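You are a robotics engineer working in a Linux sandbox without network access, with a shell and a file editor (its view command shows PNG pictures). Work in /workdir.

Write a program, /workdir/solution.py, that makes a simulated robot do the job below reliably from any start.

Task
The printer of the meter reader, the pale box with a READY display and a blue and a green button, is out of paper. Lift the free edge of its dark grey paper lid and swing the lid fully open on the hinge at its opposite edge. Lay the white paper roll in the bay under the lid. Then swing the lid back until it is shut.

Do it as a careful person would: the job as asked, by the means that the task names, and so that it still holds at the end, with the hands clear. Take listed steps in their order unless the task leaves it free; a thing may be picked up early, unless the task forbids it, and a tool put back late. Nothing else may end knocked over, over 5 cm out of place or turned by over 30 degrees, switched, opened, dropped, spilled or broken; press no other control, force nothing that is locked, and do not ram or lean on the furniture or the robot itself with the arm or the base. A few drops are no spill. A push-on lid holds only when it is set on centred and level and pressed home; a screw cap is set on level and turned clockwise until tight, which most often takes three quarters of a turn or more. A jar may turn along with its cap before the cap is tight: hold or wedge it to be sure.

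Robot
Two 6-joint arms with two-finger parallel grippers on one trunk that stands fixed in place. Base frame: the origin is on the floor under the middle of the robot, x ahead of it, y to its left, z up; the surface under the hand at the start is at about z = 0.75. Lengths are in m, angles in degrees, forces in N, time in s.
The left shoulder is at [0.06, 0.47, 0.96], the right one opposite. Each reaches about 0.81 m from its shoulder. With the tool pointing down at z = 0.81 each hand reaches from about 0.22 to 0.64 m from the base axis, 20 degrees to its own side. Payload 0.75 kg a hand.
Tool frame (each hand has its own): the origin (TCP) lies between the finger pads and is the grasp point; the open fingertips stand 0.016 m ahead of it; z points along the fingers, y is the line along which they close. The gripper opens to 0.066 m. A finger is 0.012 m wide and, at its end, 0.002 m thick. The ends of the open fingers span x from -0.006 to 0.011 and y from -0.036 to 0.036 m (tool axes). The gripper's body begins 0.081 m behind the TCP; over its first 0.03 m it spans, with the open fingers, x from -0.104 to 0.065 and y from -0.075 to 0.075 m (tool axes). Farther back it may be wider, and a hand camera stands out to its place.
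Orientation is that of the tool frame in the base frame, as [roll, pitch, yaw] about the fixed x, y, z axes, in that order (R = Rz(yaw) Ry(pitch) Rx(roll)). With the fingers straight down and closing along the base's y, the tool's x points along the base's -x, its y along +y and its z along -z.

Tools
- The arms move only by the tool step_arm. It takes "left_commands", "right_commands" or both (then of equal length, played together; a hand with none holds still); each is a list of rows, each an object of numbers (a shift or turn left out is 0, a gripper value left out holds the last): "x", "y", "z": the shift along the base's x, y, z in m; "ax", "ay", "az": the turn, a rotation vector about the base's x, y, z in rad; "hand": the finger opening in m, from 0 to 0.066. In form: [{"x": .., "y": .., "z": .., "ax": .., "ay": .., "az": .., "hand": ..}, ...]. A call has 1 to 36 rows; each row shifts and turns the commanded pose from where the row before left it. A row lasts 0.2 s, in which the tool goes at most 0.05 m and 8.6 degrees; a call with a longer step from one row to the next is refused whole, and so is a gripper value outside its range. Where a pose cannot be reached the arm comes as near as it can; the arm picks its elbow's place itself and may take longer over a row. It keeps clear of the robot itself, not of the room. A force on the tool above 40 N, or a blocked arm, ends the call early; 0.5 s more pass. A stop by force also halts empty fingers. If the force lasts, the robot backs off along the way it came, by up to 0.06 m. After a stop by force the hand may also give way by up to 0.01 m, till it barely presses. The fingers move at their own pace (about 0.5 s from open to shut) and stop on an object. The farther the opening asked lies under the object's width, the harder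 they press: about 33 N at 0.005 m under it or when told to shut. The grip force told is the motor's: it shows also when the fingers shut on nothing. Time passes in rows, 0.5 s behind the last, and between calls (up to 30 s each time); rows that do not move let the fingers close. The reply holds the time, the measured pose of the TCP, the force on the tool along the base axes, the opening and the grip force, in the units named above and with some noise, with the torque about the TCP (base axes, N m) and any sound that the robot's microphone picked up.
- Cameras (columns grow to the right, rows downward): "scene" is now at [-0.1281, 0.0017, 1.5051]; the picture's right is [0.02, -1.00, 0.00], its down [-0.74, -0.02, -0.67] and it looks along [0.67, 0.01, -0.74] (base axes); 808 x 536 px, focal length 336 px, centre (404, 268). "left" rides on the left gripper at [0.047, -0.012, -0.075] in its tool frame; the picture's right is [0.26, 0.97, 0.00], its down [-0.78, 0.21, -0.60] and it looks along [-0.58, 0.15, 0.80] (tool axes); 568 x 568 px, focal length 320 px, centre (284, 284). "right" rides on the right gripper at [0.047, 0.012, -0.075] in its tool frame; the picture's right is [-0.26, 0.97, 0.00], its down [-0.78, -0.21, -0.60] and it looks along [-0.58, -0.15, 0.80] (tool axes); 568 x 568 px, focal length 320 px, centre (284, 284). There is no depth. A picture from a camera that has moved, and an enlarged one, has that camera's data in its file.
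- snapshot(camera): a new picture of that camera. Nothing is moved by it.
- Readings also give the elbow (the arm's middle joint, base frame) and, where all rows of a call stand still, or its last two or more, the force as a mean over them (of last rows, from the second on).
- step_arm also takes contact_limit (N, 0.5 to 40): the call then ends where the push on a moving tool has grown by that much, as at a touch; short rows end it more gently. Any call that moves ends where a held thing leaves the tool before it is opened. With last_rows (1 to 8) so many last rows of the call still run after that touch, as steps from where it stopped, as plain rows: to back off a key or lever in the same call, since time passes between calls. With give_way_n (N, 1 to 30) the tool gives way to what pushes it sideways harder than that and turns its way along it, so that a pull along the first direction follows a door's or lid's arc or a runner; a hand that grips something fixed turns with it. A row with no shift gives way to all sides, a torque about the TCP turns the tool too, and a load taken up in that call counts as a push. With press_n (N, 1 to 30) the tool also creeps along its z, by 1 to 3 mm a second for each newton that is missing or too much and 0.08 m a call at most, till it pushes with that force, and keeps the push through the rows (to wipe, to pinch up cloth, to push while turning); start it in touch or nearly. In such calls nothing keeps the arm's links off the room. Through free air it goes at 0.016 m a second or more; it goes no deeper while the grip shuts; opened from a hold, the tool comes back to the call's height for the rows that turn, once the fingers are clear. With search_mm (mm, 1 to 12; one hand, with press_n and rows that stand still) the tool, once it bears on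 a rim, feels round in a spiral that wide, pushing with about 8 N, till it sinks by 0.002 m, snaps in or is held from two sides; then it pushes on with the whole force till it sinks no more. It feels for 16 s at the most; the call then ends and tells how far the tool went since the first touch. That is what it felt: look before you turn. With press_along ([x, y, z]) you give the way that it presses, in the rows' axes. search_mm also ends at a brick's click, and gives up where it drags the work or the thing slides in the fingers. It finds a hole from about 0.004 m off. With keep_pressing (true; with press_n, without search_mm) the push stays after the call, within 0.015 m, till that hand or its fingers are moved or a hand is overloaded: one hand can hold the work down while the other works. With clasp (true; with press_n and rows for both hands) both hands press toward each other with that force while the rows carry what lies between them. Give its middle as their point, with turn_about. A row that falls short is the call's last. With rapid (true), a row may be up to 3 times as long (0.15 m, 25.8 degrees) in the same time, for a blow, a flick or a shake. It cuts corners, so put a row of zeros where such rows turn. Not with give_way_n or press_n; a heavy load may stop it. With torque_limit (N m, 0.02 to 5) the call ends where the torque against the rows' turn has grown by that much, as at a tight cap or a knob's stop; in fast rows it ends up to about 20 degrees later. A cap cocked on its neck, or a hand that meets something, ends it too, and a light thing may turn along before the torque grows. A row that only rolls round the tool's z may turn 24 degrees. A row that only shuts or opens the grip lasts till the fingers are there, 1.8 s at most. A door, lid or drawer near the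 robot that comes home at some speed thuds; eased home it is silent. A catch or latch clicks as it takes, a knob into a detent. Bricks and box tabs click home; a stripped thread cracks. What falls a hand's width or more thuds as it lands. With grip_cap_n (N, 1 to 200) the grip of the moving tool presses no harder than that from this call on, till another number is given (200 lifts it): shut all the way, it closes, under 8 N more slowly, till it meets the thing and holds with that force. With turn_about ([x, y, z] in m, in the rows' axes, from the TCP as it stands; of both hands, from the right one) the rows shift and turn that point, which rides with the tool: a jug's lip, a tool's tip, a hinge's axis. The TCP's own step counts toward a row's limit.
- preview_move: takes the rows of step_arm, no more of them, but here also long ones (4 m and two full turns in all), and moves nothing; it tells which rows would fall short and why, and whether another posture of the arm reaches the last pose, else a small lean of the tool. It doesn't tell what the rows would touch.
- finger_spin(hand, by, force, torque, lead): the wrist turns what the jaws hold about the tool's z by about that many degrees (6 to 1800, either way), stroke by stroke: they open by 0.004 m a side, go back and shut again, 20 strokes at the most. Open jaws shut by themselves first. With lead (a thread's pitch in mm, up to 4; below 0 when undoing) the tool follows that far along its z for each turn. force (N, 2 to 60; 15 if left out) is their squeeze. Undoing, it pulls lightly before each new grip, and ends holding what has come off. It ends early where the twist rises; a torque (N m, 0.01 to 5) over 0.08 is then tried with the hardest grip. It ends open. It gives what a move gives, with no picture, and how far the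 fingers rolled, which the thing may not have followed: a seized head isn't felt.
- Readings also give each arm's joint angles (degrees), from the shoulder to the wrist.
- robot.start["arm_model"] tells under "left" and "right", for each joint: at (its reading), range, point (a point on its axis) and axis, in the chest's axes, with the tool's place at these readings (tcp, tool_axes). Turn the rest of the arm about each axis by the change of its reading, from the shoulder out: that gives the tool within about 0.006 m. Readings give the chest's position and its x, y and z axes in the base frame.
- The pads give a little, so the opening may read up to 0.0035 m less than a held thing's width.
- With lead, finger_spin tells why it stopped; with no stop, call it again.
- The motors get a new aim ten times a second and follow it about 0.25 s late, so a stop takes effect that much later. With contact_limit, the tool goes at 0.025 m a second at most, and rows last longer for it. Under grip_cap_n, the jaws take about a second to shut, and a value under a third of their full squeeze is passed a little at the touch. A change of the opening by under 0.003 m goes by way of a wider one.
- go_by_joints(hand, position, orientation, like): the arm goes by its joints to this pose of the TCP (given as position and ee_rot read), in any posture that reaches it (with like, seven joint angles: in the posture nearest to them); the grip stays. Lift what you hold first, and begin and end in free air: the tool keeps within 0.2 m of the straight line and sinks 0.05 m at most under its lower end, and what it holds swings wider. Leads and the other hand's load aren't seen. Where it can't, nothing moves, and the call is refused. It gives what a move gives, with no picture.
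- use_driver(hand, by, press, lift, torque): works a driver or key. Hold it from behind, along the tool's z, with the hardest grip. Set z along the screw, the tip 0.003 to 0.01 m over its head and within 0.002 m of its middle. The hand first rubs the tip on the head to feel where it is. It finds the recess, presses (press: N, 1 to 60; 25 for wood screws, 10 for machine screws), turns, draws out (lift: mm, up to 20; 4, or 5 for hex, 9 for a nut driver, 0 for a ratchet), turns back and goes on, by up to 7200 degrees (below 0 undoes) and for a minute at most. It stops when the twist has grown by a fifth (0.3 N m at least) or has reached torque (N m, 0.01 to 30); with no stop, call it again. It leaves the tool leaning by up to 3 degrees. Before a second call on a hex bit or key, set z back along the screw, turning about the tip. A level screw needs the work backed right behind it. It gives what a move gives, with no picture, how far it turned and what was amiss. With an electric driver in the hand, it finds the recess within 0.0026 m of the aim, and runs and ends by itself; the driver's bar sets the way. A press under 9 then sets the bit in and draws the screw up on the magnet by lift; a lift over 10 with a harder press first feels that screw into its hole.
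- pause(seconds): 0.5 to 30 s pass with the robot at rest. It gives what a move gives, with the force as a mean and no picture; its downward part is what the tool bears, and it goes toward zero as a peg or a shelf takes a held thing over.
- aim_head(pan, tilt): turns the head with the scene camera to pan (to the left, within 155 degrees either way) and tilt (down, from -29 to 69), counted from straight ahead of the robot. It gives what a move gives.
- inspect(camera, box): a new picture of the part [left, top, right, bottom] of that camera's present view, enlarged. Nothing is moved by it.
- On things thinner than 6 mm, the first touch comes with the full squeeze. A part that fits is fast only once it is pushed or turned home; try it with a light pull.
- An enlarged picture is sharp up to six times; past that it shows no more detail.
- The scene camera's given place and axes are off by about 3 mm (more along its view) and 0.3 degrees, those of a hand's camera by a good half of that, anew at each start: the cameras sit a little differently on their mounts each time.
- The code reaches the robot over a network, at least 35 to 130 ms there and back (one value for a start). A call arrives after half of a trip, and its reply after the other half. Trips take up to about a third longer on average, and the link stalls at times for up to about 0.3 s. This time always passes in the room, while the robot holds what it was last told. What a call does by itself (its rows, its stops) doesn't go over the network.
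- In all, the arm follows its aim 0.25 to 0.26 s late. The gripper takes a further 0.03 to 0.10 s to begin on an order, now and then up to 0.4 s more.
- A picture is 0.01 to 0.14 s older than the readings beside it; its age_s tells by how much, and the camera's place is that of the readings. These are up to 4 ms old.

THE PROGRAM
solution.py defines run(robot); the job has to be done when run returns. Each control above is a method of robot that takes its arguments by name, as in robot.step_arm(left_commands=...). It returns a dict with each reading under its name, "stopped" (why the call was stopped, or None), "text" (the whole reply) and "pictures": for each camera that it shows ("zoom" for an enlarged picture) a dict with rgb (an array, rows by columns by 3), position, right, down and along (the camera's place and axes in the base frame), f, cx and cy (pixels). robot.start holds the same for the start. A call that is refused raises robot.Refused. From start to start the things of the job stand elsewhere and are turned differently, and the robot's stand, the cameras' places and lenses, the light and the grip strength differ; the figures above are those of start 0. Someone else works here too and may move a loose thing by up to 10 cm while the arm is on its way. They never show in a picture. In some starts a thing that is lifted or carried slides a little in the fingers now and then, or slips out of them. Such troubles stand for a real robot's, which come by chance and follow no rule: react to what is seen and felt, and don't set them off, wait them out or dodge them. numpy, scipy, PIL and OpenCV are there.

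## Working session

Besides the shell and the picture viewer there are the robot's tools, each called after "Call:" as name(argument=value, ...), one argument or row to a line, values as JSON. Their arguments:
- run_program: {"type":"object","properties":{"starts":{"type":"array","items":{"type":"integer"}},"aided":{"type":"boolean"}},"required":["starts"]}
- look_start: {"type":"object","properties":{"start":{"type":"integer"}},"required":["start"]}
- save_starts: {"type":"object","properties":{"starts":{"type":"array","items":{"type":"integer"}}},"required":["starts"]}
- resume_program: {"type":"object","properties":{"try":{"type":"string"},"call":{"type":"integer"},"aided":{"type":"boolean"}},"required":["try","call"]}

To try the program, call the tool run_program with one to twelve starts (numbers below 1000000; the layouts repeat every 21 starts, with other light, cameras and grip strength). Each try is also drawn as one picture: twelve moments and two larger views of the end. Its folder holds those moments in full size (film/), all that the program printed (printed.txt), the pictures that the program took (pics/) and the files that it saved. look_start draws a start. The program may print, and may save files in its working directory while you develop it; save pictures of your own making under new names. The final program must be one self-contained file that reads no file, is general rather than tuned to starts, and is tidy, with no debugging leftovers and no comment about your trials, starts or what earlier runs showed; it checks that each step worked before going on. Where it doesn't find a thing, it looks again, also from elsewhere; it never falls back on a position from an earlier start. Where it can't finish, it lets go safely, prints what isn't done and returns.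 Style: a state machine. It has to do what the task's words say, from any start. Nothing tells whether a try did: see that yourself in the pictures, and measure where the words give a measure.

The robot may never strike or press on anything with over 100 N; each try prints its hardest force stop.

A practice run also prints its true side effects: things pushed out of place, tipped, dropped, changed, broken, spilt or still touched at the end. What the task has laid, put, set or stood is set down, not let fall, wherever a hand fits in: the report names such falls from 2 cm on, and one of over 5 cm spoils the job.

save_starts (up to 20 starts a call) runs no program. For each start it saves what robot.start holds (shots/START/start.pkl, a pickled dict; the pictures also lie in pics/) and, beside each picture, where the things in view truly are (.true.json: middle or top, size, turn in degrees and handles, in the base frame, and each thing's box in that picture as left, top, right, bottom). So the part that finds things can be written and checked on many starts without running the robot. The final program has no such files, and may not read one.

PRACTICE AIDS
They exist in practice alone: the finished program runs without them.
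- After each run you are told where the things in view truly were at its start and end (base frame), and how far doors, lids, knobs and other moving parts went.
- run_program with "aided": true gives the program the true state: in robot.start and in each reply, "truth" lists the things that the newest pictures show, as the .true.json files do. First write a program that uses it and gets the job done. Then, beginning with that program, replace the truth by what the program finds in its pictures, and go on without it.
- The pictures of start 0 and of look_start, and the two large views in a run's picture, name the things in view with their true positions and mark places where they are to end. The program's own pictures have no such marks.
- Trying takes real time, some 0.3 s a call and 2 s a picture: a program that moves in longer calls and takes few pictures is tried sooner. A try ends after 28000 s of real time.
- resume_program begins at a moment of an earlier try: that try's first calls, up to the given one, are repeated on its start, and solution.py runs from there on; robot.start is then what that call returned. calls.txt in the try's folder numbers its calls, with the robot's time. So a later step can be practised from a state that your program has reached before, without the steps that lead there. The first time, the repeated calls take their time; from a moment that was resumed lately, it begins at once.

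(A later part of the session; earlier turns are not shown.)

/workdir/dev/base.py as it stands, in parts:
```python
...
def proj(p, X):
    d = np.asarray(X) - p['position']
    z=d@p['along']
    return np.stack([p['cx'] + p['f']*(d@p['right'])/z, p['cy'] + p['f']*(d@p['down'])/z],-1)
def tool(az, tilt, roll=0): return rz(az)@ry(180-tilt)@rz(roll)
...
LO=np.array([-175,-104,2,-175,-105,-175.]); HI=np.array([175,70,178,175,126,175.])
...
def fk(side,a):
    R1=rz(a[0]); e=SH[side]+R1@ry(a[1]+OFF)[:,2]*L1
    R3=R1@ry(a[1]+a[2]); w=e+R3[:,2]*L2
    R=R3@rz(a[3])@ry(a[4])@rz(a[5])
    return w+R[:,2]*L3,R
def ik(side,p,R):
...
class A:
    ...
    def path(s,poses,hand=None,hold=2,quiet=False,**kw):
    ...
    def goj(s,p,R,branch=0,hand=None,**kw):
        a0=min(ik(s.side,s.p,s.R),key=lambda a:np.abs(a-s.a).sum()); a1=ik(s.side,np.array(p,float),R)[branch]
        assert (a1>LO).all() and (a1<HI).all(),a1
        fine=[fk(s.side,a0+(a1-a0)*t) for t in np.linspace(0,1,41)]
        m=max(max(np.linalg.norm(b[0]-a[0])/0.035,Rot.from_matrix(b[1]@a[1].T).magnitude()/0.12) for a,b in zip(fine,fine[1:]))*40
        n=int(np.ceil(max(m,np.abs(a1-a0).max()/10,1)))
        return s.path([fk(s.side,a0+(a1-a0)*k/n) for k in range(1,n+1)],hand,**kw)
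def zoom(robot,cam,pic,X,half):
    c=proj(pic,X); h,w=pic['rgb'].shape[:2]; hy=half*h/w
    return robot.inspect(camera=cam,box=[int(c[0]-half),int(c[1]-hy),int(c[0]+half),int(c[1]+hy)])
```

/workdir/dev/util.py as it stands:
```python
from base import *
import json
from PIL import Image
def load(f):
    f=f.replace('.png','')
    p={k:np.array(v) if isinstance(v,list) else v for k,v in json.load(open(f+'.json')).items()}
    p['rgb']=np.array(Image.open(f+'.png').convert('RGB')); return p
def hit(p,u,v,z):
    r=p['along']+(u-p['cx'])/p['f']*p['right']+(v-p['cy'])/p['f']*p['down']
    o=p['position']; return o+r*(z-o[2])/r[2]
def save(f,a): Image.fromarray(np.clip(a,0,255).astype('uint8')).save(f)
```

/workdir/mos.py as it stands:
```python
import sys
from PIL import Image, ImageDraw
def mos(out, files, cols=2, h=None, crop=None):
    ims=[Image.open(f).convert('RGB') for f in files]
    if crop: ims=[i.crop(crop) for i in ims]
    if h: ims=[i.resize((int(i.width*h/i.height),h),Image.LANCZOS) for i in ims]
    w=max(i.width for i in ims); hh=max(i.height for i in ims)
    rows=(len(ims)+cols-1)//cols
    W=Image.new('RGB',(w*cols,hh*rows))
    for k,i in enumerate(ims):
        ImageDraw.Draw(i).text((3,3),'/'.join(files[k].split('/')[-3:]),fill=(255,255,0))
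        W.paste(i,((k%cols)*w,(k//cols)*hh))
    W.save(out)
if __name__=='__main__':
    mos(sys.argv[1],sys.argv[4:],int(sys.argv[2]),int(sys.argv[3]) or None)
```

```bash
cd /workdir/dev; cat > arm1.py <<'EOF'
BAND=np.array([.22,1.25,.45,.1,.25,.1])
TIP=np.array([.003,0,.016])
LOG=open('log.txt','w')
def log(*a): print(*a,file=LOG,flush=True)
class B(A):
    def __init__(s,robot,side):
        A.__init__(s,robot,side); s.off=np.zeros(6); s.bias=np.zeros(6); s.s=np.zeros(6); s.shift=np.zeros(3)
    def now(s): return min(ik(s.side,s.mp,s.mR),key=lambda a:np.abs(a-s.a).sum())
    def true(s):
        p,R=fk(s.side,s.now()+s.off); return p+s.shift,R
    def tip(s):
        p,R=s.true(); return p+R@TIP
    def joints(s,tip,R,like):
        return min(ik(s.side,tip-R@TIP-s.shift,R),key=lambda a:np.abs(a-s.off-like).sum())-s.off
    def follow(s,Q,hand=None,step=.02,**kw):
        a=s.now(); C=[]; pts=[a]
        for q in Q:
            p0,R0=fk(s.side,pts[-1]); p1,R1=fk(s.side,q); d=q-pts[-1]
            n=int(np.ceil(max(np.linalg.norm(p1-p0)/step,np.abs(d).max()/(step*250),1e-3))); b=pts[-1]
            pts+=[b+d*k/n for k in range(1,n+1)]
        moved=np.zeros(6)
        for k,(u,v) in enumerate(zip(pts,pts[1:])):
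            d=v-u; sg=np.where(np.abs(d)>.04,np.sign(d),s.s); moved=np.where(sg==s.s,moved,0)+np.abs(d); 
            if k==0 and (sg!=s.s)[:3].any(): C.append(u-s.bias+BAND*sg)
            s.s=sg; C.append(v-s.bias+BAND*sg)
        poses=[]; p,R=s.p,s.R
        for c in C:
            p1,R1=fk(s.side,c); rv=Rot.from_matrix(R1@R.T).as_rotvec(); n=int(np.ceil(max(np.linalg.norm(p1-p)/.048,np.linalg.norm(rv)/.145,1e-3)))
            poses+=[(p+(p1-p)*k/n,Rot.from_rotvec(rv*k/n).as_matrix()@R) for k in range(1,n+1)]; p,R=p1,R1
        o=s.path(poses,hand,hold=0,quiet=True,**kw)
        e=s.now()-pts[-1]
        if not o['stopped']: s.bias+=np.clip(e,-1.5,1.5)*np.where(moved>.04,1,0)*[1,1,1,.6,.8,.6]
        s.err=fk(s.side,s.now())[0]-fk(s.side,pts[-1])[0]
        log('t',o['time_s'],'err',(s.err*1e3).round(1),'je',e.round(1),'bias',s.bias.round(1),'a',s.a,'F',o[s.side+'_wrist_force'],'gap',o[s.side+'_finger_gap'],o['stopped'] or '',[l for l in o['text'].split('\n') if 'sound' in l or 'hear' in l or 'short' in l])
        return o
    def line(s,W,**kw):
        Q=[]; a=s.now(); p,R=s.tip(),s.true()[1]
        for p1,R1 in W:
            rv=Rot.from_matrix(R1@R.T).as_rotvec(); st=kw.get('step',.02); n=int(np.ceil(max(np.linalg.norm(p1-p)/st,np.linalg.norm(rv)/(st*4),1e-3)))
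            for k in range(1,n+1):
                a=s.joints(p+(p1-p)*k/n,Rot.from_rotvec(rv*k/n).as_matrix()@R,a); Q.append(a)
            p,R=p1,R1
        s.goal=Q[-1]
        return s.follow(Q,**kw)
    def jump(s,tip,R,branch=0,**kw):
        s.goal=ik(s.side,tip-R@TIP-s.shift,R)[branch]-s.off
        return s.follow([s.goal],step=.035,**kw)
    def settle(s,tol=.0015):
        for i in range(3):
            if np.linalg.norm(s.err)<tol: break
            s.follow([s.goal])
def truth(o,name):
    for t in o.get('truth') or []:
        if isinstance(t,dict) and t['name']==name: return t
EOF
cat > e4.py <<'EOF'
O=np.array([0.623,0.065,0.78])
def lidpt(phi,u,n,y=0):
    f=np.radians(phi); return O+np.array([.047-u*np.cos(f)+n*np.sin(f),y,.055+u*np.sin(f)+n*np.cos(f)])
def run(robot):
    L=B(robot,'left'); Rr=A(robot,'right')
    L.off=np.array([0,0,0,0,0,-9.]); L.shift=np.array([0.001,.004,.003])
    Rr.goj([0.56,-0.16,0.93],tool(60,35),quiet=True)
    sc=robot.start['pictures']['scene']
    def look():
        o=zoom(robot,'scene',sc,O+[0,0,.06],50); robot.snapshot(camera='right')
        log('LID',o['truth'] if 0 else (truth(o,'paper lid') or {}).get('now'),'tip',((L.tip()-O)*1e3).round(1))
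    def pose(phi): return lidpt(phi,.096,np.interp(phi,[0,60,105],[-.014,-.007,-.003])),tool(-22,np.interp(phi,[0,105],[73,57]))
    p,R=pose(0)
    L.jump(p+[-.04,0.01,.05],R,hand=0.); L.line([(p+[-.03,0,0],R)]); L.settle(); robot.snapshot(camera='left')
    L.line([(p,R)],step=.01); L.settle(); look()
    L.line([pose(f) for f in range(5,31,5)],step=.01); look()
    p,R=pose(30); L.line([(p+[-.025,0,0],R)],step=.01); robot.pause(seconds=2); look()
    L.line([pose(25)],step=.01); L.line([pose(f) for f in range(30,71,5)],step=.01); look()
    L.line([pose(f) for f in range(75,106,5)],step=.01); look()
    p,R=pose(105); L.line([(p-R[:,2]*.06,R)],step=.02); look()
    L.line([(O+[-.08,.08,.16],tool(-30,35))],hand=.066); robot.snapshot(camera='left'); look()
    def shut(phi): return lidpt(phi,.075,np.interp(phi,[0,40,105],[.005,.012,.028]),np.interp(phi,[0,105],[.02,.028])),tool(np.interp(phi,[0,105],[-45,-62]),np.interp(phi,[0,105],[45,80]))
    p,R=shut(105)
    L.line([(p+[-.03,.08,0.02],R)],hand=0.); L.line([(p+[.005,.045,0],R),(p+[.005,0,0],R)],step=.01); L.settle(); look()
    L.line([shut(f) for f in range(105,59,-5)],step=.01); look()
    L.line([shut(f) for f in range(55,19,-5)],step=.01); look()
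    L.line([shut(f) for f in range(15,-3,-2)],step=.006); look()
    p,R=shut(0); L.line([(p+[-.03,.03,.08],R)]); look()
EOF
cat base.py arm1.py e4.py > ../solution.py
```

```text
(no output)
```

Call:
run_program(
  starts=[0],
  aided=true,
)

```text
start 0: the program ran to its end; ended at 77 s after 52 calls; force stops 0; side effects: none; picture: runs/007_start0/film.png
truly, at the start (base frame, m): paper lid middle [0.62, 0.065, 0.835], turned to -0.0 degrees (shut 0.0, open 105.0); printer paper roll middle [0.274, -0.033, 0.771], turned -132.0 degrees; bench scale tare button middle [0.504, -0.15, 0.769], slid to -0.0 (shut 0.0, open 0.002); ultrasonic water meter middle [0.538, -0.307, 0.803], turned -90.0 degrees; bench scale middle [0.59, -0.095, 0.759], turned -90.0 degrees; read button middle [0.529, 0.19, 0.788], slid to -0.0 (shut 0.0, open 0.004); print button middle [0.529, 0.14, 0.788], slid to -0.0 (shut 0.0, open 0.004); tester clamp lever middle [0.55, 0.44, 0.846], turned to 0.0 degrees (shut 0.0, open 90.0); meter reader middle [0.588, 0.18, 0.791], turned -90.0 degrees; ultrasonic water meter middle [0.66, -0.307, 0.803], turned -90.0 degrees
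truly, at the end (base frame, m): paper lid middle [0.628, 0.065, 0.835], turned to -0.0 degrees (shut 0.0, open 105.0); printer paper roll middle [0.274, -0.033, 0.771], turned -132.0 degrees; paper roll bay top [0.63, 0.065, 0.78], turned -88.0 degrees; print button middle [0.534, 0.137, 0.788], slid to -0.0 (shut 0.0, open 0.004); read button middle [0.533, 0.187, 0.788], slid to -0.0 (shut 0.0, open 0.004); meter reader middle [0.592, 0.179, 0.791], turned -88.0 degrees; bench scale middle [0.59, -0.095, 0.759], turned -90.0 degrees; ultrasonic water meter middle [0.538, -0.307, 0.803], turned -90.0 degrees; ultrasonic water meter middle [0.66, -0.307, 0.803], turned -90.0 degrees; sponge middle [0.79, -0.2, 0.766]; ink pad middle [0.765, -0.065, 0.756], turned -90.0 degrees; intake tray middle [0.605, -0.4, 0.772], turned -90.0 degrees; worn fibre washer middle [0.755, 0.267, 0.755], turned -90.0 degrees; test record pad middle [0.8, 0.055, 0.754], turned -90.0 degrees; worn fibre washer middle [0.739, 0.294, 0.755], turned -90.0 degrees; scrap dish middle [0.755, 0.285, 0.763], turned -90.0 degrees
truly, parts that move: paper lid turns from 0 (shut) to 105 (open) degrees: -0 at the start, -0 to 101.9 on the way, -0 at the end; bench scale tare button slides from 0 (shut) to 2 (open) mm: -0 at the start, -0 to -0 on the way, -0 at the end; read button slides from 0 (shut) to 4 (open) mm: -0 at the start, -0 to -0 on the way, -0 at the end; print button slides from 0 (shut) to 4 (open) mm: -0 at the start, -0 to -0 on the way, -0 at the end; tester clamp lever turns from 0 (shut) to 90 (open) degrees: 0 at the start, 0 to 0 on the way, 0 at the end; spare meter lid turns from 0 (shut) to 265 (open) degrees: -0 at the start, -0 to -0 on the way, -0 at the end; spray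 bottle trigger turns from 0 (shut) to 20 (open) degrees: -0 at the start, -0 to -0 on the way, -0 at the end
```

```bash
cd /workdir; D=$(ls -d runs/*start0 | tail -1); cat $D/log.txt | cut -c1-230; python3 mos.py pics/a.png 4 400 $(ls $D/pics/*_right.png | tail -n +2)
```

```text
t 8.7 err [ -1.9   4.4 -10.4] je [ 0.3  0.5  0.9  0.9 -0.1 -0.8] bias [ 0.3  0.5  0.9  0.6 -0.1 -0.5] a [ -48.4   38.4  101.9  137.3   38.4 -143.5] F [1.2, -2.8, 3.9] gap 0.0  []
t 10.1 err [-1.1 -2.  -1.6] je [ 0.   0.  -0.1  0.6 -0.8 -0. ] bias [ 0.3  0.5  0.8  0.9 -0.7 -0.5] a [ -48.6   46.9   95.5  139.9   40.4 -146.4] F [-9.5, 10.4, 8.5] gap 0.0  []
t 11.2 err [-2.2  0.5 -3.3] je [-0.   0.2  0.5  0.8  0.3 -0.8] bias [ 0.3  0.5  1.3  1.4 -0.5 -0.5] a [ -48.6   47.    96.1  140.3   41.4 -147.3] F [2.8, -3.1, 3.4] gap 0.0  []
t 12.2 err [-0.5 -1.4 -0. ] je [-0.   0.1 -0.   0.8  0.2 -0.8] bias [ 0.3  0.7  1.3  1.9 -0.4 -1. ] a [ -48.6   47.    95.5  140.    41.2 -147.1] F [-3.1, 2.6, -9.2] gap 0.0  []
t 14.0 err [-7.7 -4.8 -3.1] je [-0.8 -0.1  0.7  0.3  0.1 -0.9] bias [-0.5  0.6  1.9  2.  -0.3 -1.6] a [ -46.6   49.2   90.4  140.6   37.4 -145.9] F [-20.3, 14.1, 8.1] gap 0.0  []
t 15.0 err [-3.5 -6.4 -2. ] je [-0.5  0.2 -0.5 -0.1 -0.7 -0. ] bias [-1.   0.9  1.5  2.  -0.9 -1.6] a [ -46.3   49.5   89.3  140.5   36.6 -145.2] F [-26.5, 13.4, 7.6] gap 0.0  []
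t 16.1 err [ 1.1 -1.3  1.6] je [ 0.1  0.1 -0.2  1.   0.2 -0.4] bias [-0.9  1.   1.3  2.5 -0.7 -1.6] a [ -45.7   49.4   89.5  141.3   37.6 -145.3] F [7.2, -16.5, -13.6] gap 0.0  []
t 17.1 err [1.2 0.5 1.7] je [ 0.1 -0.1 -0.1 -0.3  0.   0.2] bias [-0.8  0.9  1.1  2.4 -0.7 -1.5] a [ -45.8   49.2   89.6  140.2   37.4 -145. ] F [5.7, -12.4, -12.1] gap 0.0  []
LID 4.7 tip [-47.8   0.5  42.7]
t 19.8 err [ 8.1 10.   0.2] je [ 1.1  0.1 -0.   0.   0.2 -0.5] bias [ 0.3  0.9  1.1  2.4 -0.5 -1.8] a [ -43.8   41.5   88.4  126.5   26.8 -129.8] F [-3.5, 0.8, -9.6] gap 0.0  []
LID 32.7 tip [-33.2  10.3  94.2]
t 21.8 err [-0.   0.5  2.7] je [ 0.1 -0.4  0.2  0.1 -0.1 -0.5] bias [ 0.3  0.5  1.3  2.4 -0.6 -2.1] a [ -47.    38.6   93.7  126.9   29.5 -132. ] F [13.9, -14.5, -8.4] gap 0.0  []
LID 33.3 tip [-66.4   0.5  96.7]
t 26.2 err [ 0.8 -0.1  0.2] je [ 0.   0.1 -0.2 -0.3 -0.2  0.2] bias [ 0.4  0.6  1.1  2.3 -0.7 -2. ] a [ -45.2   42.5   89.   129.3   28.5 -132.8] F [-13.2, 11.3, 6.4] gap 0.0  []
t 32.6 err [-3.9 -2.6 -2.9] je [-0.1 -0.2  0.6 -0.6 -0.9  0.4] bias [ 0.3  0.4  1.7  1.9 -1.4 -1.7] a [-40.7  41.8  72.3  71.6  16.5 -70.8] F [-14.5, 11.1, 5.4] gap 0.0  []
LID 65.9 tip [  4.4  -2.8 140.1]
t 38.4 err [-4.9 -2.6 -4.8] je [-0.1 -0.3  0.9 -2.6  0.   2.3] bias [ 0.2  0.1  2.6  1.  -1.4 -0.8] a [-36.4  54.5  43.5  22.7  28.9 -19.1] F [-25.9, 20.0, 0.4] gap 0.0  []
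LID 101.8 tip [ 63.7  -2.8 143.4]
t 40.8 err [ 2.3 -2.9 -2. ] je [ 0.1  1.  -1.7 -2.9  0.7  2.6] bias [ 0.3  1.1  1.1  0.1 -0.8  0.1] a [-37.6  40.7  62.9  31.7  24.1 -29.3] F [21.3, -17.4, -1.9] gap 0.0  []
LID 101.9 tip [ 24.5  15.9 179.1]
t 43.7 err [-1.6 -2.2  6.4] je [ 0.1 -0.5 -0.3 -1.9  0.4  1.8] bias [ 0.4  0.6  0.8 -0.8 -0.5  1. ] a [-35.3  23.8  83.5   3.3  37.6   2.2] F [16.5, -12.3, -1.6] gap 0.066  []
LID 101.9 tip [-81.7  77.6 166.4]
t 51.2 err [-5.2 -2.7 -5.5] je [ 0.   0.6 -0.4  1.8  1.5 -1.9] bias [0.4 1.1 0.4 0.1 0.7 0.1] a [-12.2  52.5  65.5 -99.   51.4 125.3] F [-22.9, 4.2, 5.2] gap 0.0  []
t 55.6 err [-1.5 -1.9  1.3] je [-0.1  0.2 -0.8  1.2  0.6 -1.3] bias [ 0.4  1.3 -0.5  0.8  1.2 -0.7] a [-19.1  70.   33.  -88.8  42.7 106.9] F [-31.2, 12.1, 8.7] gap 0.0  []
t 56.7 err [-1.2  0.1 -7.9] je [-0.   0.4  0.4 -0.4  0.1  0.4] bias [ 0.4  1.8 -0.1  0.6  1.2 -0.5] a [-19.1  70.1  34.4 -90.3  42.2 108.7] F [29.5, -10.7, -9.4] gap 0.0  []
t 57.7 err [ 0.2  0.4 -1.5] je [-0.  -0.   0.2  0.  -0.2 -0.2] bias [ 0.4  1.7  0.2  0.6  1.1 -0.6] a [-19.1  69.6  34.3 -90.   41.9 108.2] F [-2.8, 0.2, -6.7] gap 0.0  []
t 58.6 err [ 0.5 -0.9  7.5] je [-0.  -0.2 -0.6  0.   0.2 -0.2] bias [ 0.4  1.7 -0.4  0.6  1.3 -0.7] a [-19.1  69.5  33.3 -90.1  42.4 108.1] F [-5.8, 0.2, -4.7] gap 0.0  []
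LID 93.9 tip [ 99.   27.1 127.8]
t 63.5 err [-2.2  0.  -1.4] je [ 0.  -0.1  0.6 -0.6  0.3  0.9] bias [ 0.4  1.6  0.1  0.2  1.5 -0.1] a [-25.5  45.   71.1 -85.5  26.7 107.5] F [21.2, -9.0, -9.6] gap 0.0  []
LID 49.3 tip [ 21.9  24.6 127. ]
t 68.3 err [-0.9 -1.3  6.2] je [-0.1 -0.7  0.7 -3.1 -0.7  3. ] bias [ 0.2  0.9  0.9 -0.7  0.9  0.8] a [-31.6  40.2  78.8 -54.9  16.1  73.2] F [3.1, -0.1, 4.1] gap 0.0  []
LID 19.8 tip [-21.3  20.1  95. ]
t 74.3 err [ 0.8 -4.5  7.8] je [-0.1 -0.4 -0.  -3.  -0.6  2.9] bias [ 0.1  0.4  0.8 -1.6  0.5  1.7] a [-33.6  43.2  75.2 -29.2  17.9  45.2] F [-17.1, 10.3, 6.1] gap 0.0  []
LID -0.0 tip [-27.1  15.2  66.7]
t 76.5 err [ 1.5  0.3 -2.7] je [ 0.4  0.5 -0.4 -1.8  0.4  1.9] bias [ 0.5  0.9  0.5 -2.5  0.8  2.6] a [-32.1  29.4  84.7 -24.6  23.7  40.9] F [16.7, -11.4, -5.9] gap 0.0  []
LID -0.0 tip [-56.6  50.2 137.2]
```

View /workdir/pics/a.png

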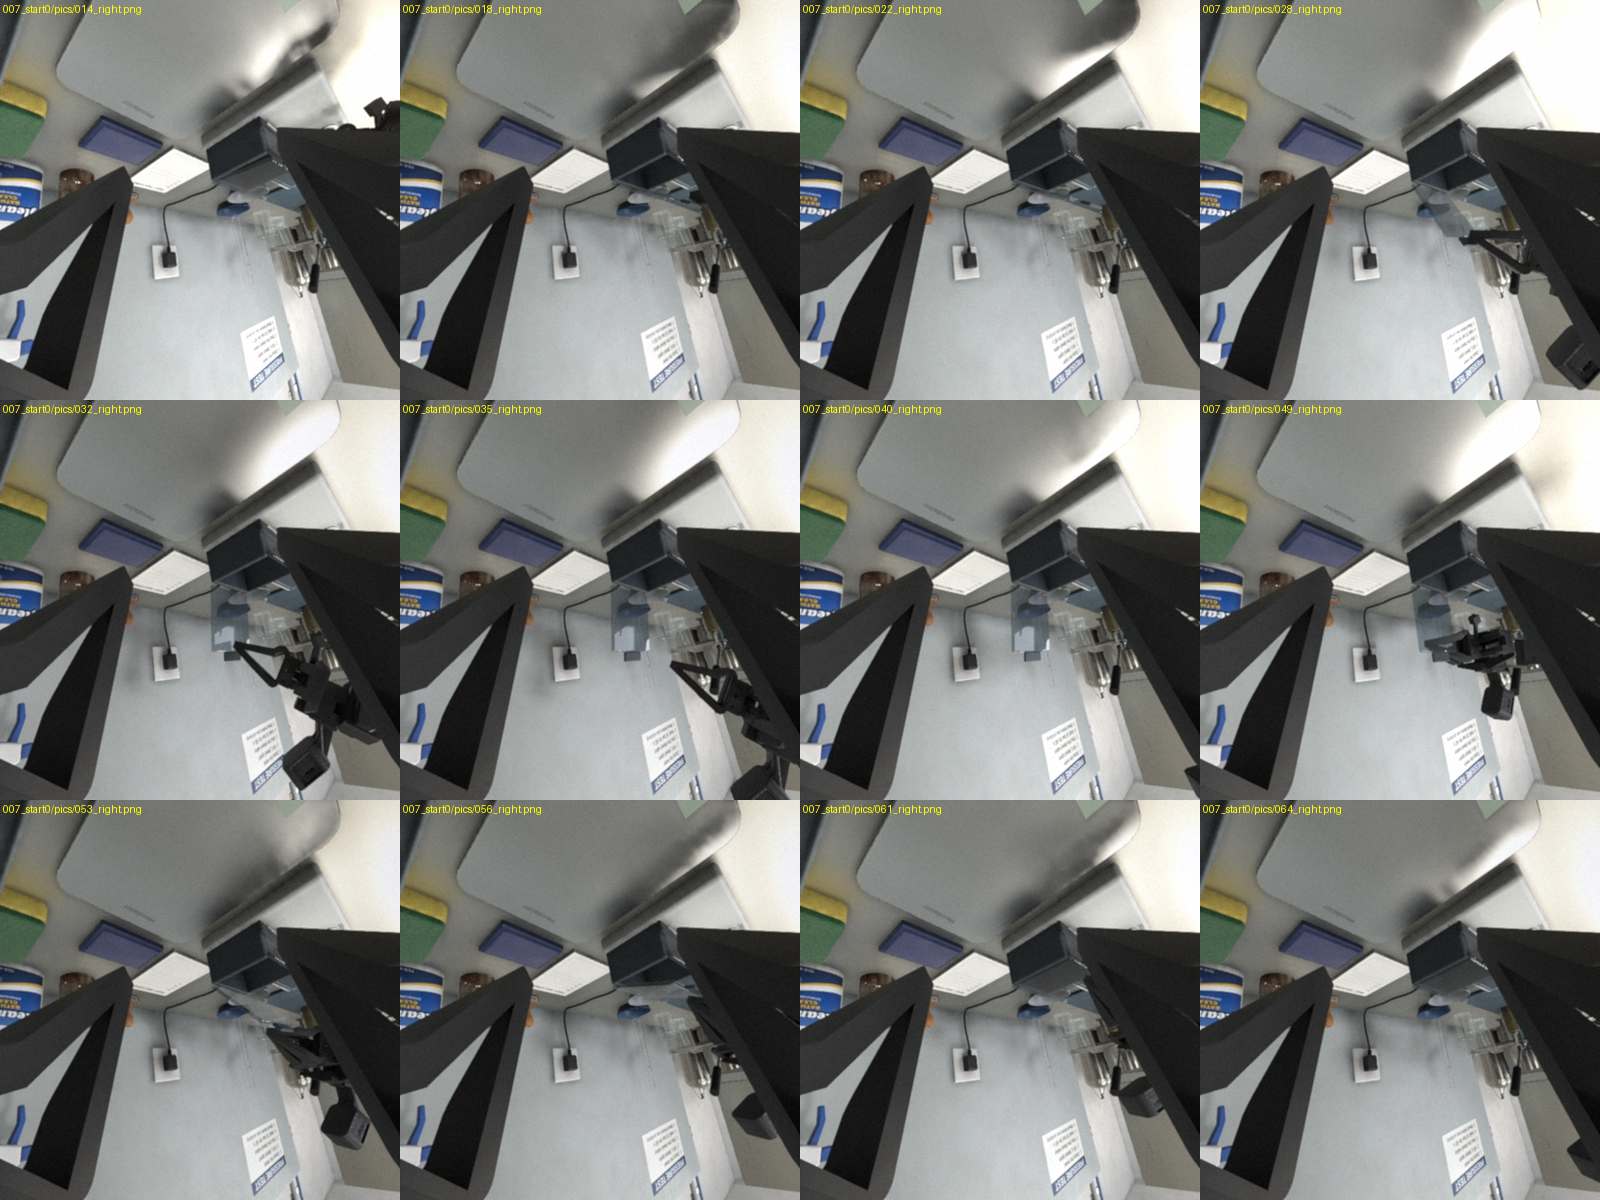

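```bash
cd /workdir; D=$(ls -d runs/*start0 | tail -1); ls $D/pics | grep png | tr '\n' ' '; python3 mos.py pics/a.png 2 0 $(ls $D/pics/*_zoom.png | sed -n '1p;3p;7p') $(ls $D/pics/*_left.png | sed -n 2p)
```

```text
000_left.png 000_right.png 000_scene.png 007_left.png 013_zoom.png 014_right.png 017_zoom.png 018_right.png 021_zoom.png 022_right.png 027_zoom.png 028_right.png 031_zoom.png 032_right.png 034_zoom.png 035_right.png 038_left.png 039_zoom.png 040_right.png 048_zoom.png 049_right.png 052_zoom.png 053_right.png 055_zoom.png 056_right.png 060_zoom.png 061_right.png 063_zoom.png 064_right.png 
```

View /workdir/pics/a.png

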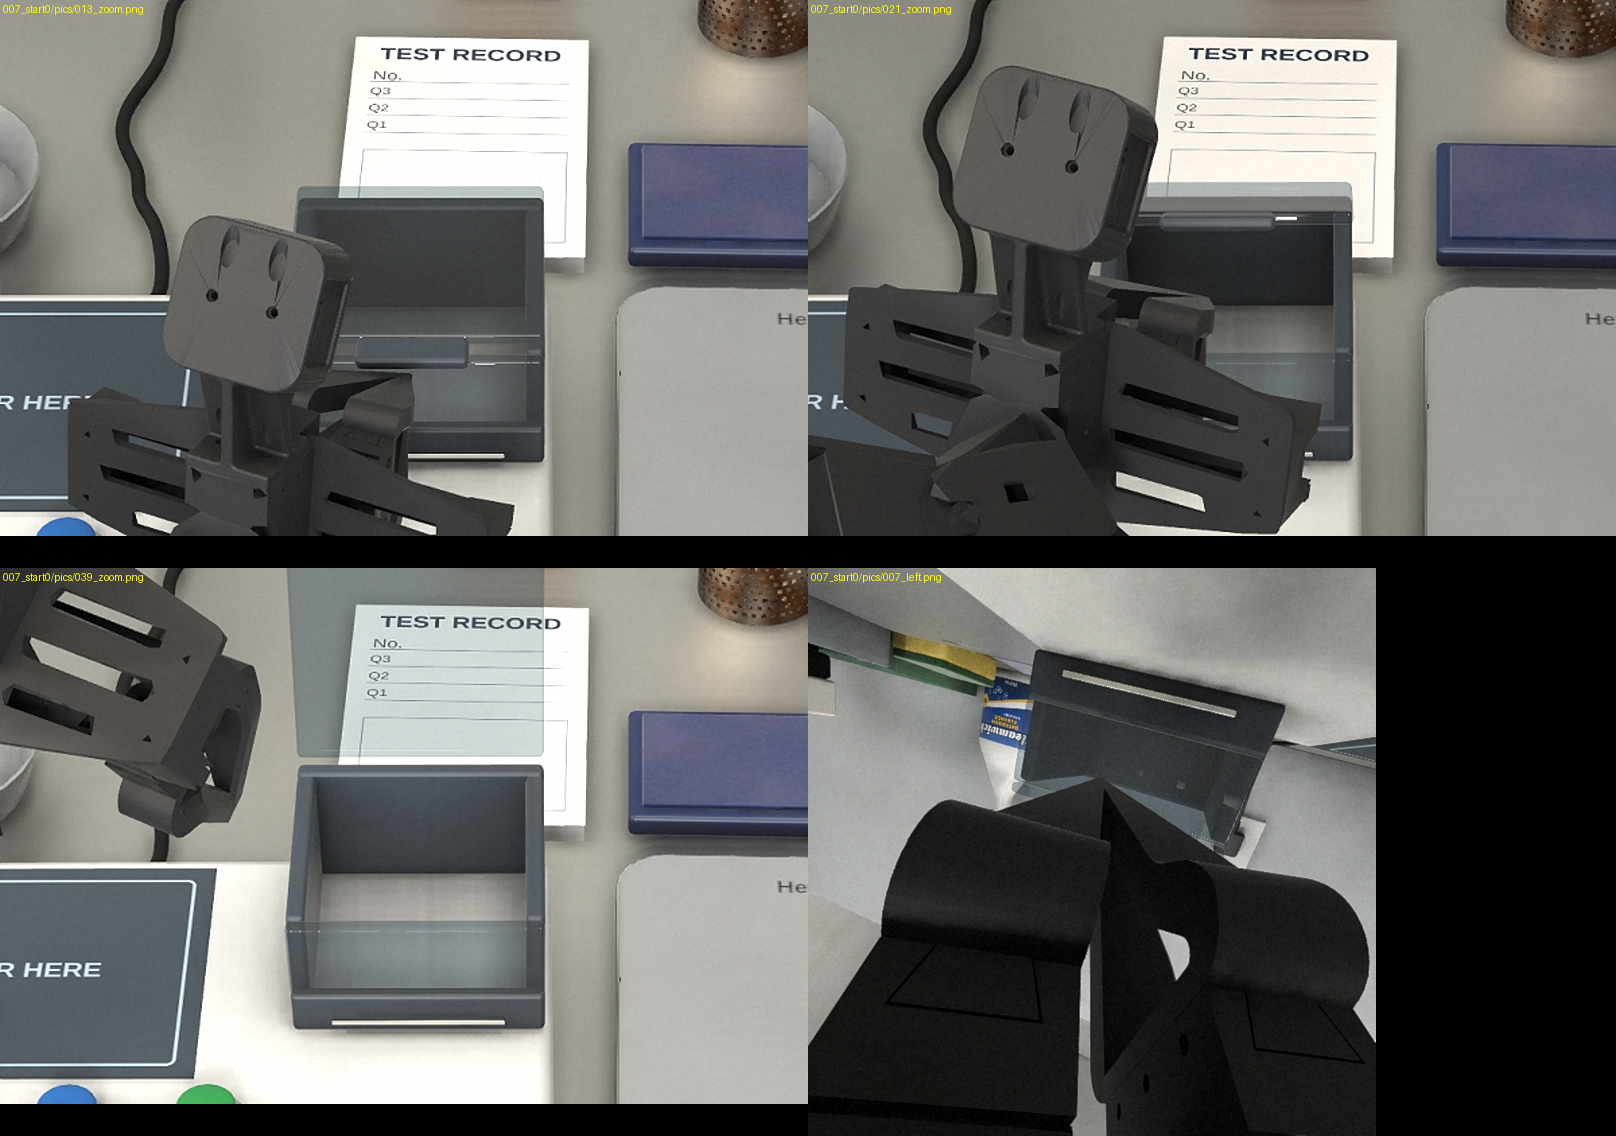

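```bash
cd /workdir/dev; cat > fit1.py <<'EOF'
from util import *
from scipy.ndimage import map_coordinates, gaussian_filter, gaussian_filter1d
from scipy.optimize import least_squares
O=np.array([0.623,0.065,0.78])
G=dict(px0=-.0705,px1=.0437,py0=.0822,py1=.2722,ox0=-.0635,ox1=.0368,oy0=.0905,oy1=.264,ow=.0007,dx0=-.1111,dx1=-.0811,dy0=.1582,dy1=.2683,hx0=-.045,hx1=.047,hy1=.0465,br=.0108,bz=.0105,bx=-.094,gy=.075,by=.125,pz=0.0005,tz0=.003,tz1=.0055,tx=-.046)
FING={'left':[np.array([(192,173),(192,215),(32,515),(-5,525),(-5,180)]),np.array([(390,226),(575,328),(575,575),(455,575),(420,535),(368,259)])]}
FING['right']=[np.c_[568-f[:,0],f[:,1]] for f in FING['left']]
def seg(a,b,n,bright):
    a,b=np.array(a,float),np.array(b,float); t=np.linspace(.08,.92,n)[:,None]
    return np.c_[a+(b-a)*t,np.tile((b-a)/np.linalg.norm(b-a),(n,1)),np.tile(bright,(n,1))]
def rect(x0,x1,y0,y1,z,n,m,s=1):
    return [seg((x0,y0,z),(x0,y1,z),n,(-s,0,0)),seg((x1,y0,z),(x1,y1,z),n,(s,0,0)),seg((x0,y0,z),(x1,y0,z),m,(0,-s,0)),seg((x0,y1,z),(x1,y1,z),m,(0,s,0))]
def edges(g,C):
    E=rect(g['px0'],g['px1'],g['py0'],g['py1'],g['pz'],30,22)+rect(g['dx0'],g['dx1'],g['dy0'],g['dy1'],g['pz'],14,5)
    for s in (1,-1):
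        w=s*g['ow']; E+=rect(g['ox0']+w,g['ox1']-w,g['oy0']+w,g['oy1']-w,g['pz'],14,10,s)
    if C[0]<-.06: E.append(seg((g['hx0'],-.047,0),(g['hx0'],.047,0),24,(-1,0,0)))
    if C[1]>.06: E.append(seg((g['hx0'],g['hy1'],0),(g['hx1'],g['hy1'],0),24,(0,1,0)))
    elif C[0]<-.06 and C[1]<.04: E.append(seg((g['hx0'],g['hy1'],0),(g['hx0'],g['hy1'],.014),6,(0,1,0)))
    for y in (g['gy'],g['by']):
        c=np.array([g['bx'],y,g['bz']]); h=np.arctan2(*(c-C)[1::-1])
        for a in h+np.radians(np.linspace(-80,80,13)):
            d=np.array([np.cos(a),np.sin(a),0]); E.append(np.r_[c+d*g['br'],-d[1],d[0],0,d][None])
    return np.vstack(E)
def cam(p,x,piv=None):
    R=Rot.from_rotvec(x[3:6]).as_matrix(); piv=p['position'] if piv is None else piv
    return dict(p,position=piv+R@(p['position']-piv)+x[:3],right=R@p['right'],down=R@p['down'],along=R@p['along'])
def inP(p,O=O,R=np.eye(3)): return dict(p,position=R.T@(p['position']-O),right=R.T@p['right'],down=R.T@p['down'],along=R.T@p['along'])
def align(im,mask,model,x0,sig,reach,rng=np.random.default_rng(0),ret=False):
    """model(x,xref)->uv, uv along, uv bright"""
    x=np.array(x0,float); h,w=im.shape; D=len(x)
    for rch,search in ((reach,True),(4,False),(3,False)):
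        uv,t,b=model(x,x); t=t-uv; t/=np.linalg.norm(t,axis=1,keepdims=True)+1e-12
        n=t[:,::-1]*[1,-1]; n*=np.sign(((b-uv)*n).sum(1))[:,None]
        ok=np.isfinite(uv).all(1)&(uv>3).all(1)&(uv<[w-3,h-3]).all(1)
        ok[ok]=~mask[uv[ok,1].astype(int),uv[ok,0].astype(int)]
        if ok.sum()<20: return None
        J=np.stack([((model(x+e*sig*.01,x)[0]-uv)*n).sum(1)[ok]*100 for e in np.eye(D)],1)
        s=np.arange(-rch-1,rch+1.01,.5); P=uv[ok,None]+s[None,:,None]*n[ok,None]-.5
        prof=sum(map_coordinates(im,(P+k*t[ok,None])[...,::-1].transpose(2,0,1),order=1,mode='nearest') for k in(-1.5,0,1.5))/3
        gr=prof[:,2:]-prof[:,:-2]; s=s[1:-1]; i=np.arange(len(gr)); u0=(x-x0)/sig
        if search:
            resp=np.tanh(np.maximum(gr,0)/8); pop=rng.normal(size=(1500,D))
            for blur in np.geomspace(max(rch/4,1),.6,10):
                sm=gaussian_filter1d(resp,blur*2,axis=1,mode='constant')
                sc=sm[i,np.clip(np.rint((pop@J.T+rch)*2).astype(int),0,len(s)-1)].sum(1)-.3*(pop**2).sum(1)
                el=pop[np.argsort(-sc)[:60]]
                pop=np.vstack([el,el[rng.integers(60,size=900)]+.6*(el[rng.integers(60,size=900)]-el[rng.integers(60,size=900)])])
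            x=x+el[0]*sig; continue
        k=(gr*np.exp(-.5*(s/(rch/2))**2))[:,1:-1].argmax(1)+1
        for _ in range(2): k=np.clip(k+np.sign(gr[i,k+1]-gr[i,k-1]).astype(int)*(np.maximum(gr[i,k+1],gr[i,k-1])>gr[i,k]),1,len(s)-2)
        a,b,c=gr[i,k-1],gr[i,k],gr[i,k+1]
        d=s[k]+.5*np.clip(.5*(a-c)/np.minimum(a-2*b+c,-1e-6),-1,1); good=b>3; u=np.zeros(D)
        for sc in (1.5,1,.7,.5,.5):
            wt=good/(1+((J@u-d)/sc)**2); H=(J.T*wt)@J
            u=np.linalg.solve(H+np.eye(D)*.25,(J.T*wt)@d-.25*u0)
        x=x+u*sig
    r=J@u-d; inl=good&(np.abs(r)<.8)
    f=uv.copy(); f[ok]+=d[:,None]*n[ok]; use=ok.copy(); use[ok]=inl
    return dict(x=x,n=int(ok.sum()),inl=inl.mean(),med=np.median(np.abs(r[inl])) if inl.any() else 9,cov=np.linalg.inv(H+np.eye(D)*.25)*np.outer(sig,sig),f=f,nrm=n,use=use,ok=ok,uv=uv)
def projn(p,X):
    uv=proj(p,X); uv[(X-p['position'])@p['along']<.01]=np.nan; return uv
def fit_reader(p,g,x0,sig,reach,side=None,piv=None):
    im=gaussian_filter(p['rgb'][...,0].astype('f4'),.7); mask=np.zeros(im.shape,'u1')
    if side: cv2.fillPoly(mask,FING[side],1)
    E=edges(g,cam(p,x0,piv)['position'])
    def model(x,_):
        q=cam(p,x,piv); return projn(q,E[:,:3]),projn(q,E[:,:3]+1e-4*E[:,3:6]),projn(q,E[:,:3]+1e-4*E[:,6:])
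    r=align(im,mask>0,model,x0,np.array(sig),reach)
    if r: r['C']=cam(p,x0,piv)['position']
    return r
def draw(p,r):
    im=p['rgb'].copy()
    for uv,o,u in zip(r['uv'],r['ok'],r['use']):
        if o: cv2.circle(im,tuple(int(v) for v in uv),1,(255,0,0) if u else (255,255,0),-1)
    return im
ML={'left':np.array([[ 0.2546,0.967,0.0013],[-0.7755,0.2049,-0.5972],[-0.5778,0.151,0.8021]]).T}; CL={'left':np.array([.0468,-.0122,-.0749])}
EOF
cat > views.py <<'EOF'
from fit1 import *
rng=np.random.default_rng(3); mask=np.zeros((568,568),'u1'); cv2.fillPoly(mask,FING['left'],1)
out=[]
while len(out)<22:
    p=O+[rng.uniform(-.3,0),rng.uniform(-.05,.2),rng.uniform(.11,.2)]; R=tool(rng.uniform(-60,30),rng.uniform(0,65),rng.choice([0,0,90,-90,180])+rng.uniform(-20,20))
    s=ik('left',p,R)
    if not s: continue
    a=s[0]
    if (a<LO+12).any() or (a>HI-12).any() or a[4]<15 or a[2]<32 or abs(a[3])>120: continue
    M=R@ML['left']; q=dict(position=p+R@CL['left']-O,right=M[:,0],down=M[:,1],along=M[:,2],f=320,cx=284,cy=284)
    uv=projn(q,edges(G,q['position'])[:,:3]); ok=np.isfinite(uv).all(1)&(uv>20).all(1)&(uv<548).all(1); ok[ok]=mask[uv[ok,1].astype(int),uv[ok,0].astype(int)]==0
    if ok.mean()<.6 or ok[-26:].mean()<.9: continue
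    out.append(a)
out.sort(key=lambda a:a[5]+a[3]); print(np.array(out).round().astype(int).tolist())
open('e5.py','w').write('''VIEWS=%s
def run(robot):
    L=B(robot,'left'); Rr=A(robot,'right'); D=[robot.start]
    Rr.goj([0.3,-0.45,1.1],tool(0,0),quiet=True)
    for a in VIEWS:
        L.follow([np.array(a,float)],step=.04); o=robot.snapshot(camera='left'); D.append(o)
    pickle.dump(D,open('views.pkl','wb'))
'''%np.array(out).round().astype(int).tolist())
# lowest point of the hand between the views
a=np.array([-49,2,80,0,98,-49.])
print(min(fk('left',u+(v-u)*t)[0][2] for u,v in zip([a]+out,out) for t in np.linspace(0,1,20)))
EOF
python3 views.py; cat base.py arm1.py e5.py > ../solution.py
```

```text
[[-58, 17, 93, 31, 60, -162], [-31, 9, 105, -6, 24, -90], [-70, 25, 88, 42, 63, -111], [-45, 20, 85, 15, 67, -81], [-74, 44, 61, 46, 89, -112], [-67, 12, 102, 41, 58, -104], [-68, 39, 81, 70, 63, -128], [-50, 14, 100, 35, 48, -81], [-56, 8, 99, 17, 64, -60], [-65, 26, 81, 39, 66, -69], [-40, 20, 100, 24, 45, -51], [-42, 1, 117, 17, 32, -33], [-32, 3, 118, -7, 41, 8], [-44, 7, 104, 5, 47, -1], [-37, 1, 128, 7, 19, 9], [-58, 7, 124, 69, 53, -11], [-23, 37, 57, -2, 82, 123], [-61, 31, 74, 45, 67, 94], [-56, 2, 127, 74, 45, 79], [-44, 45, 56, 56, 67, 105], [-70, 23, 105, 63, 69, 142], [-59, 24, 98, 64, 50, 152]]
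0.8862126821305338
```

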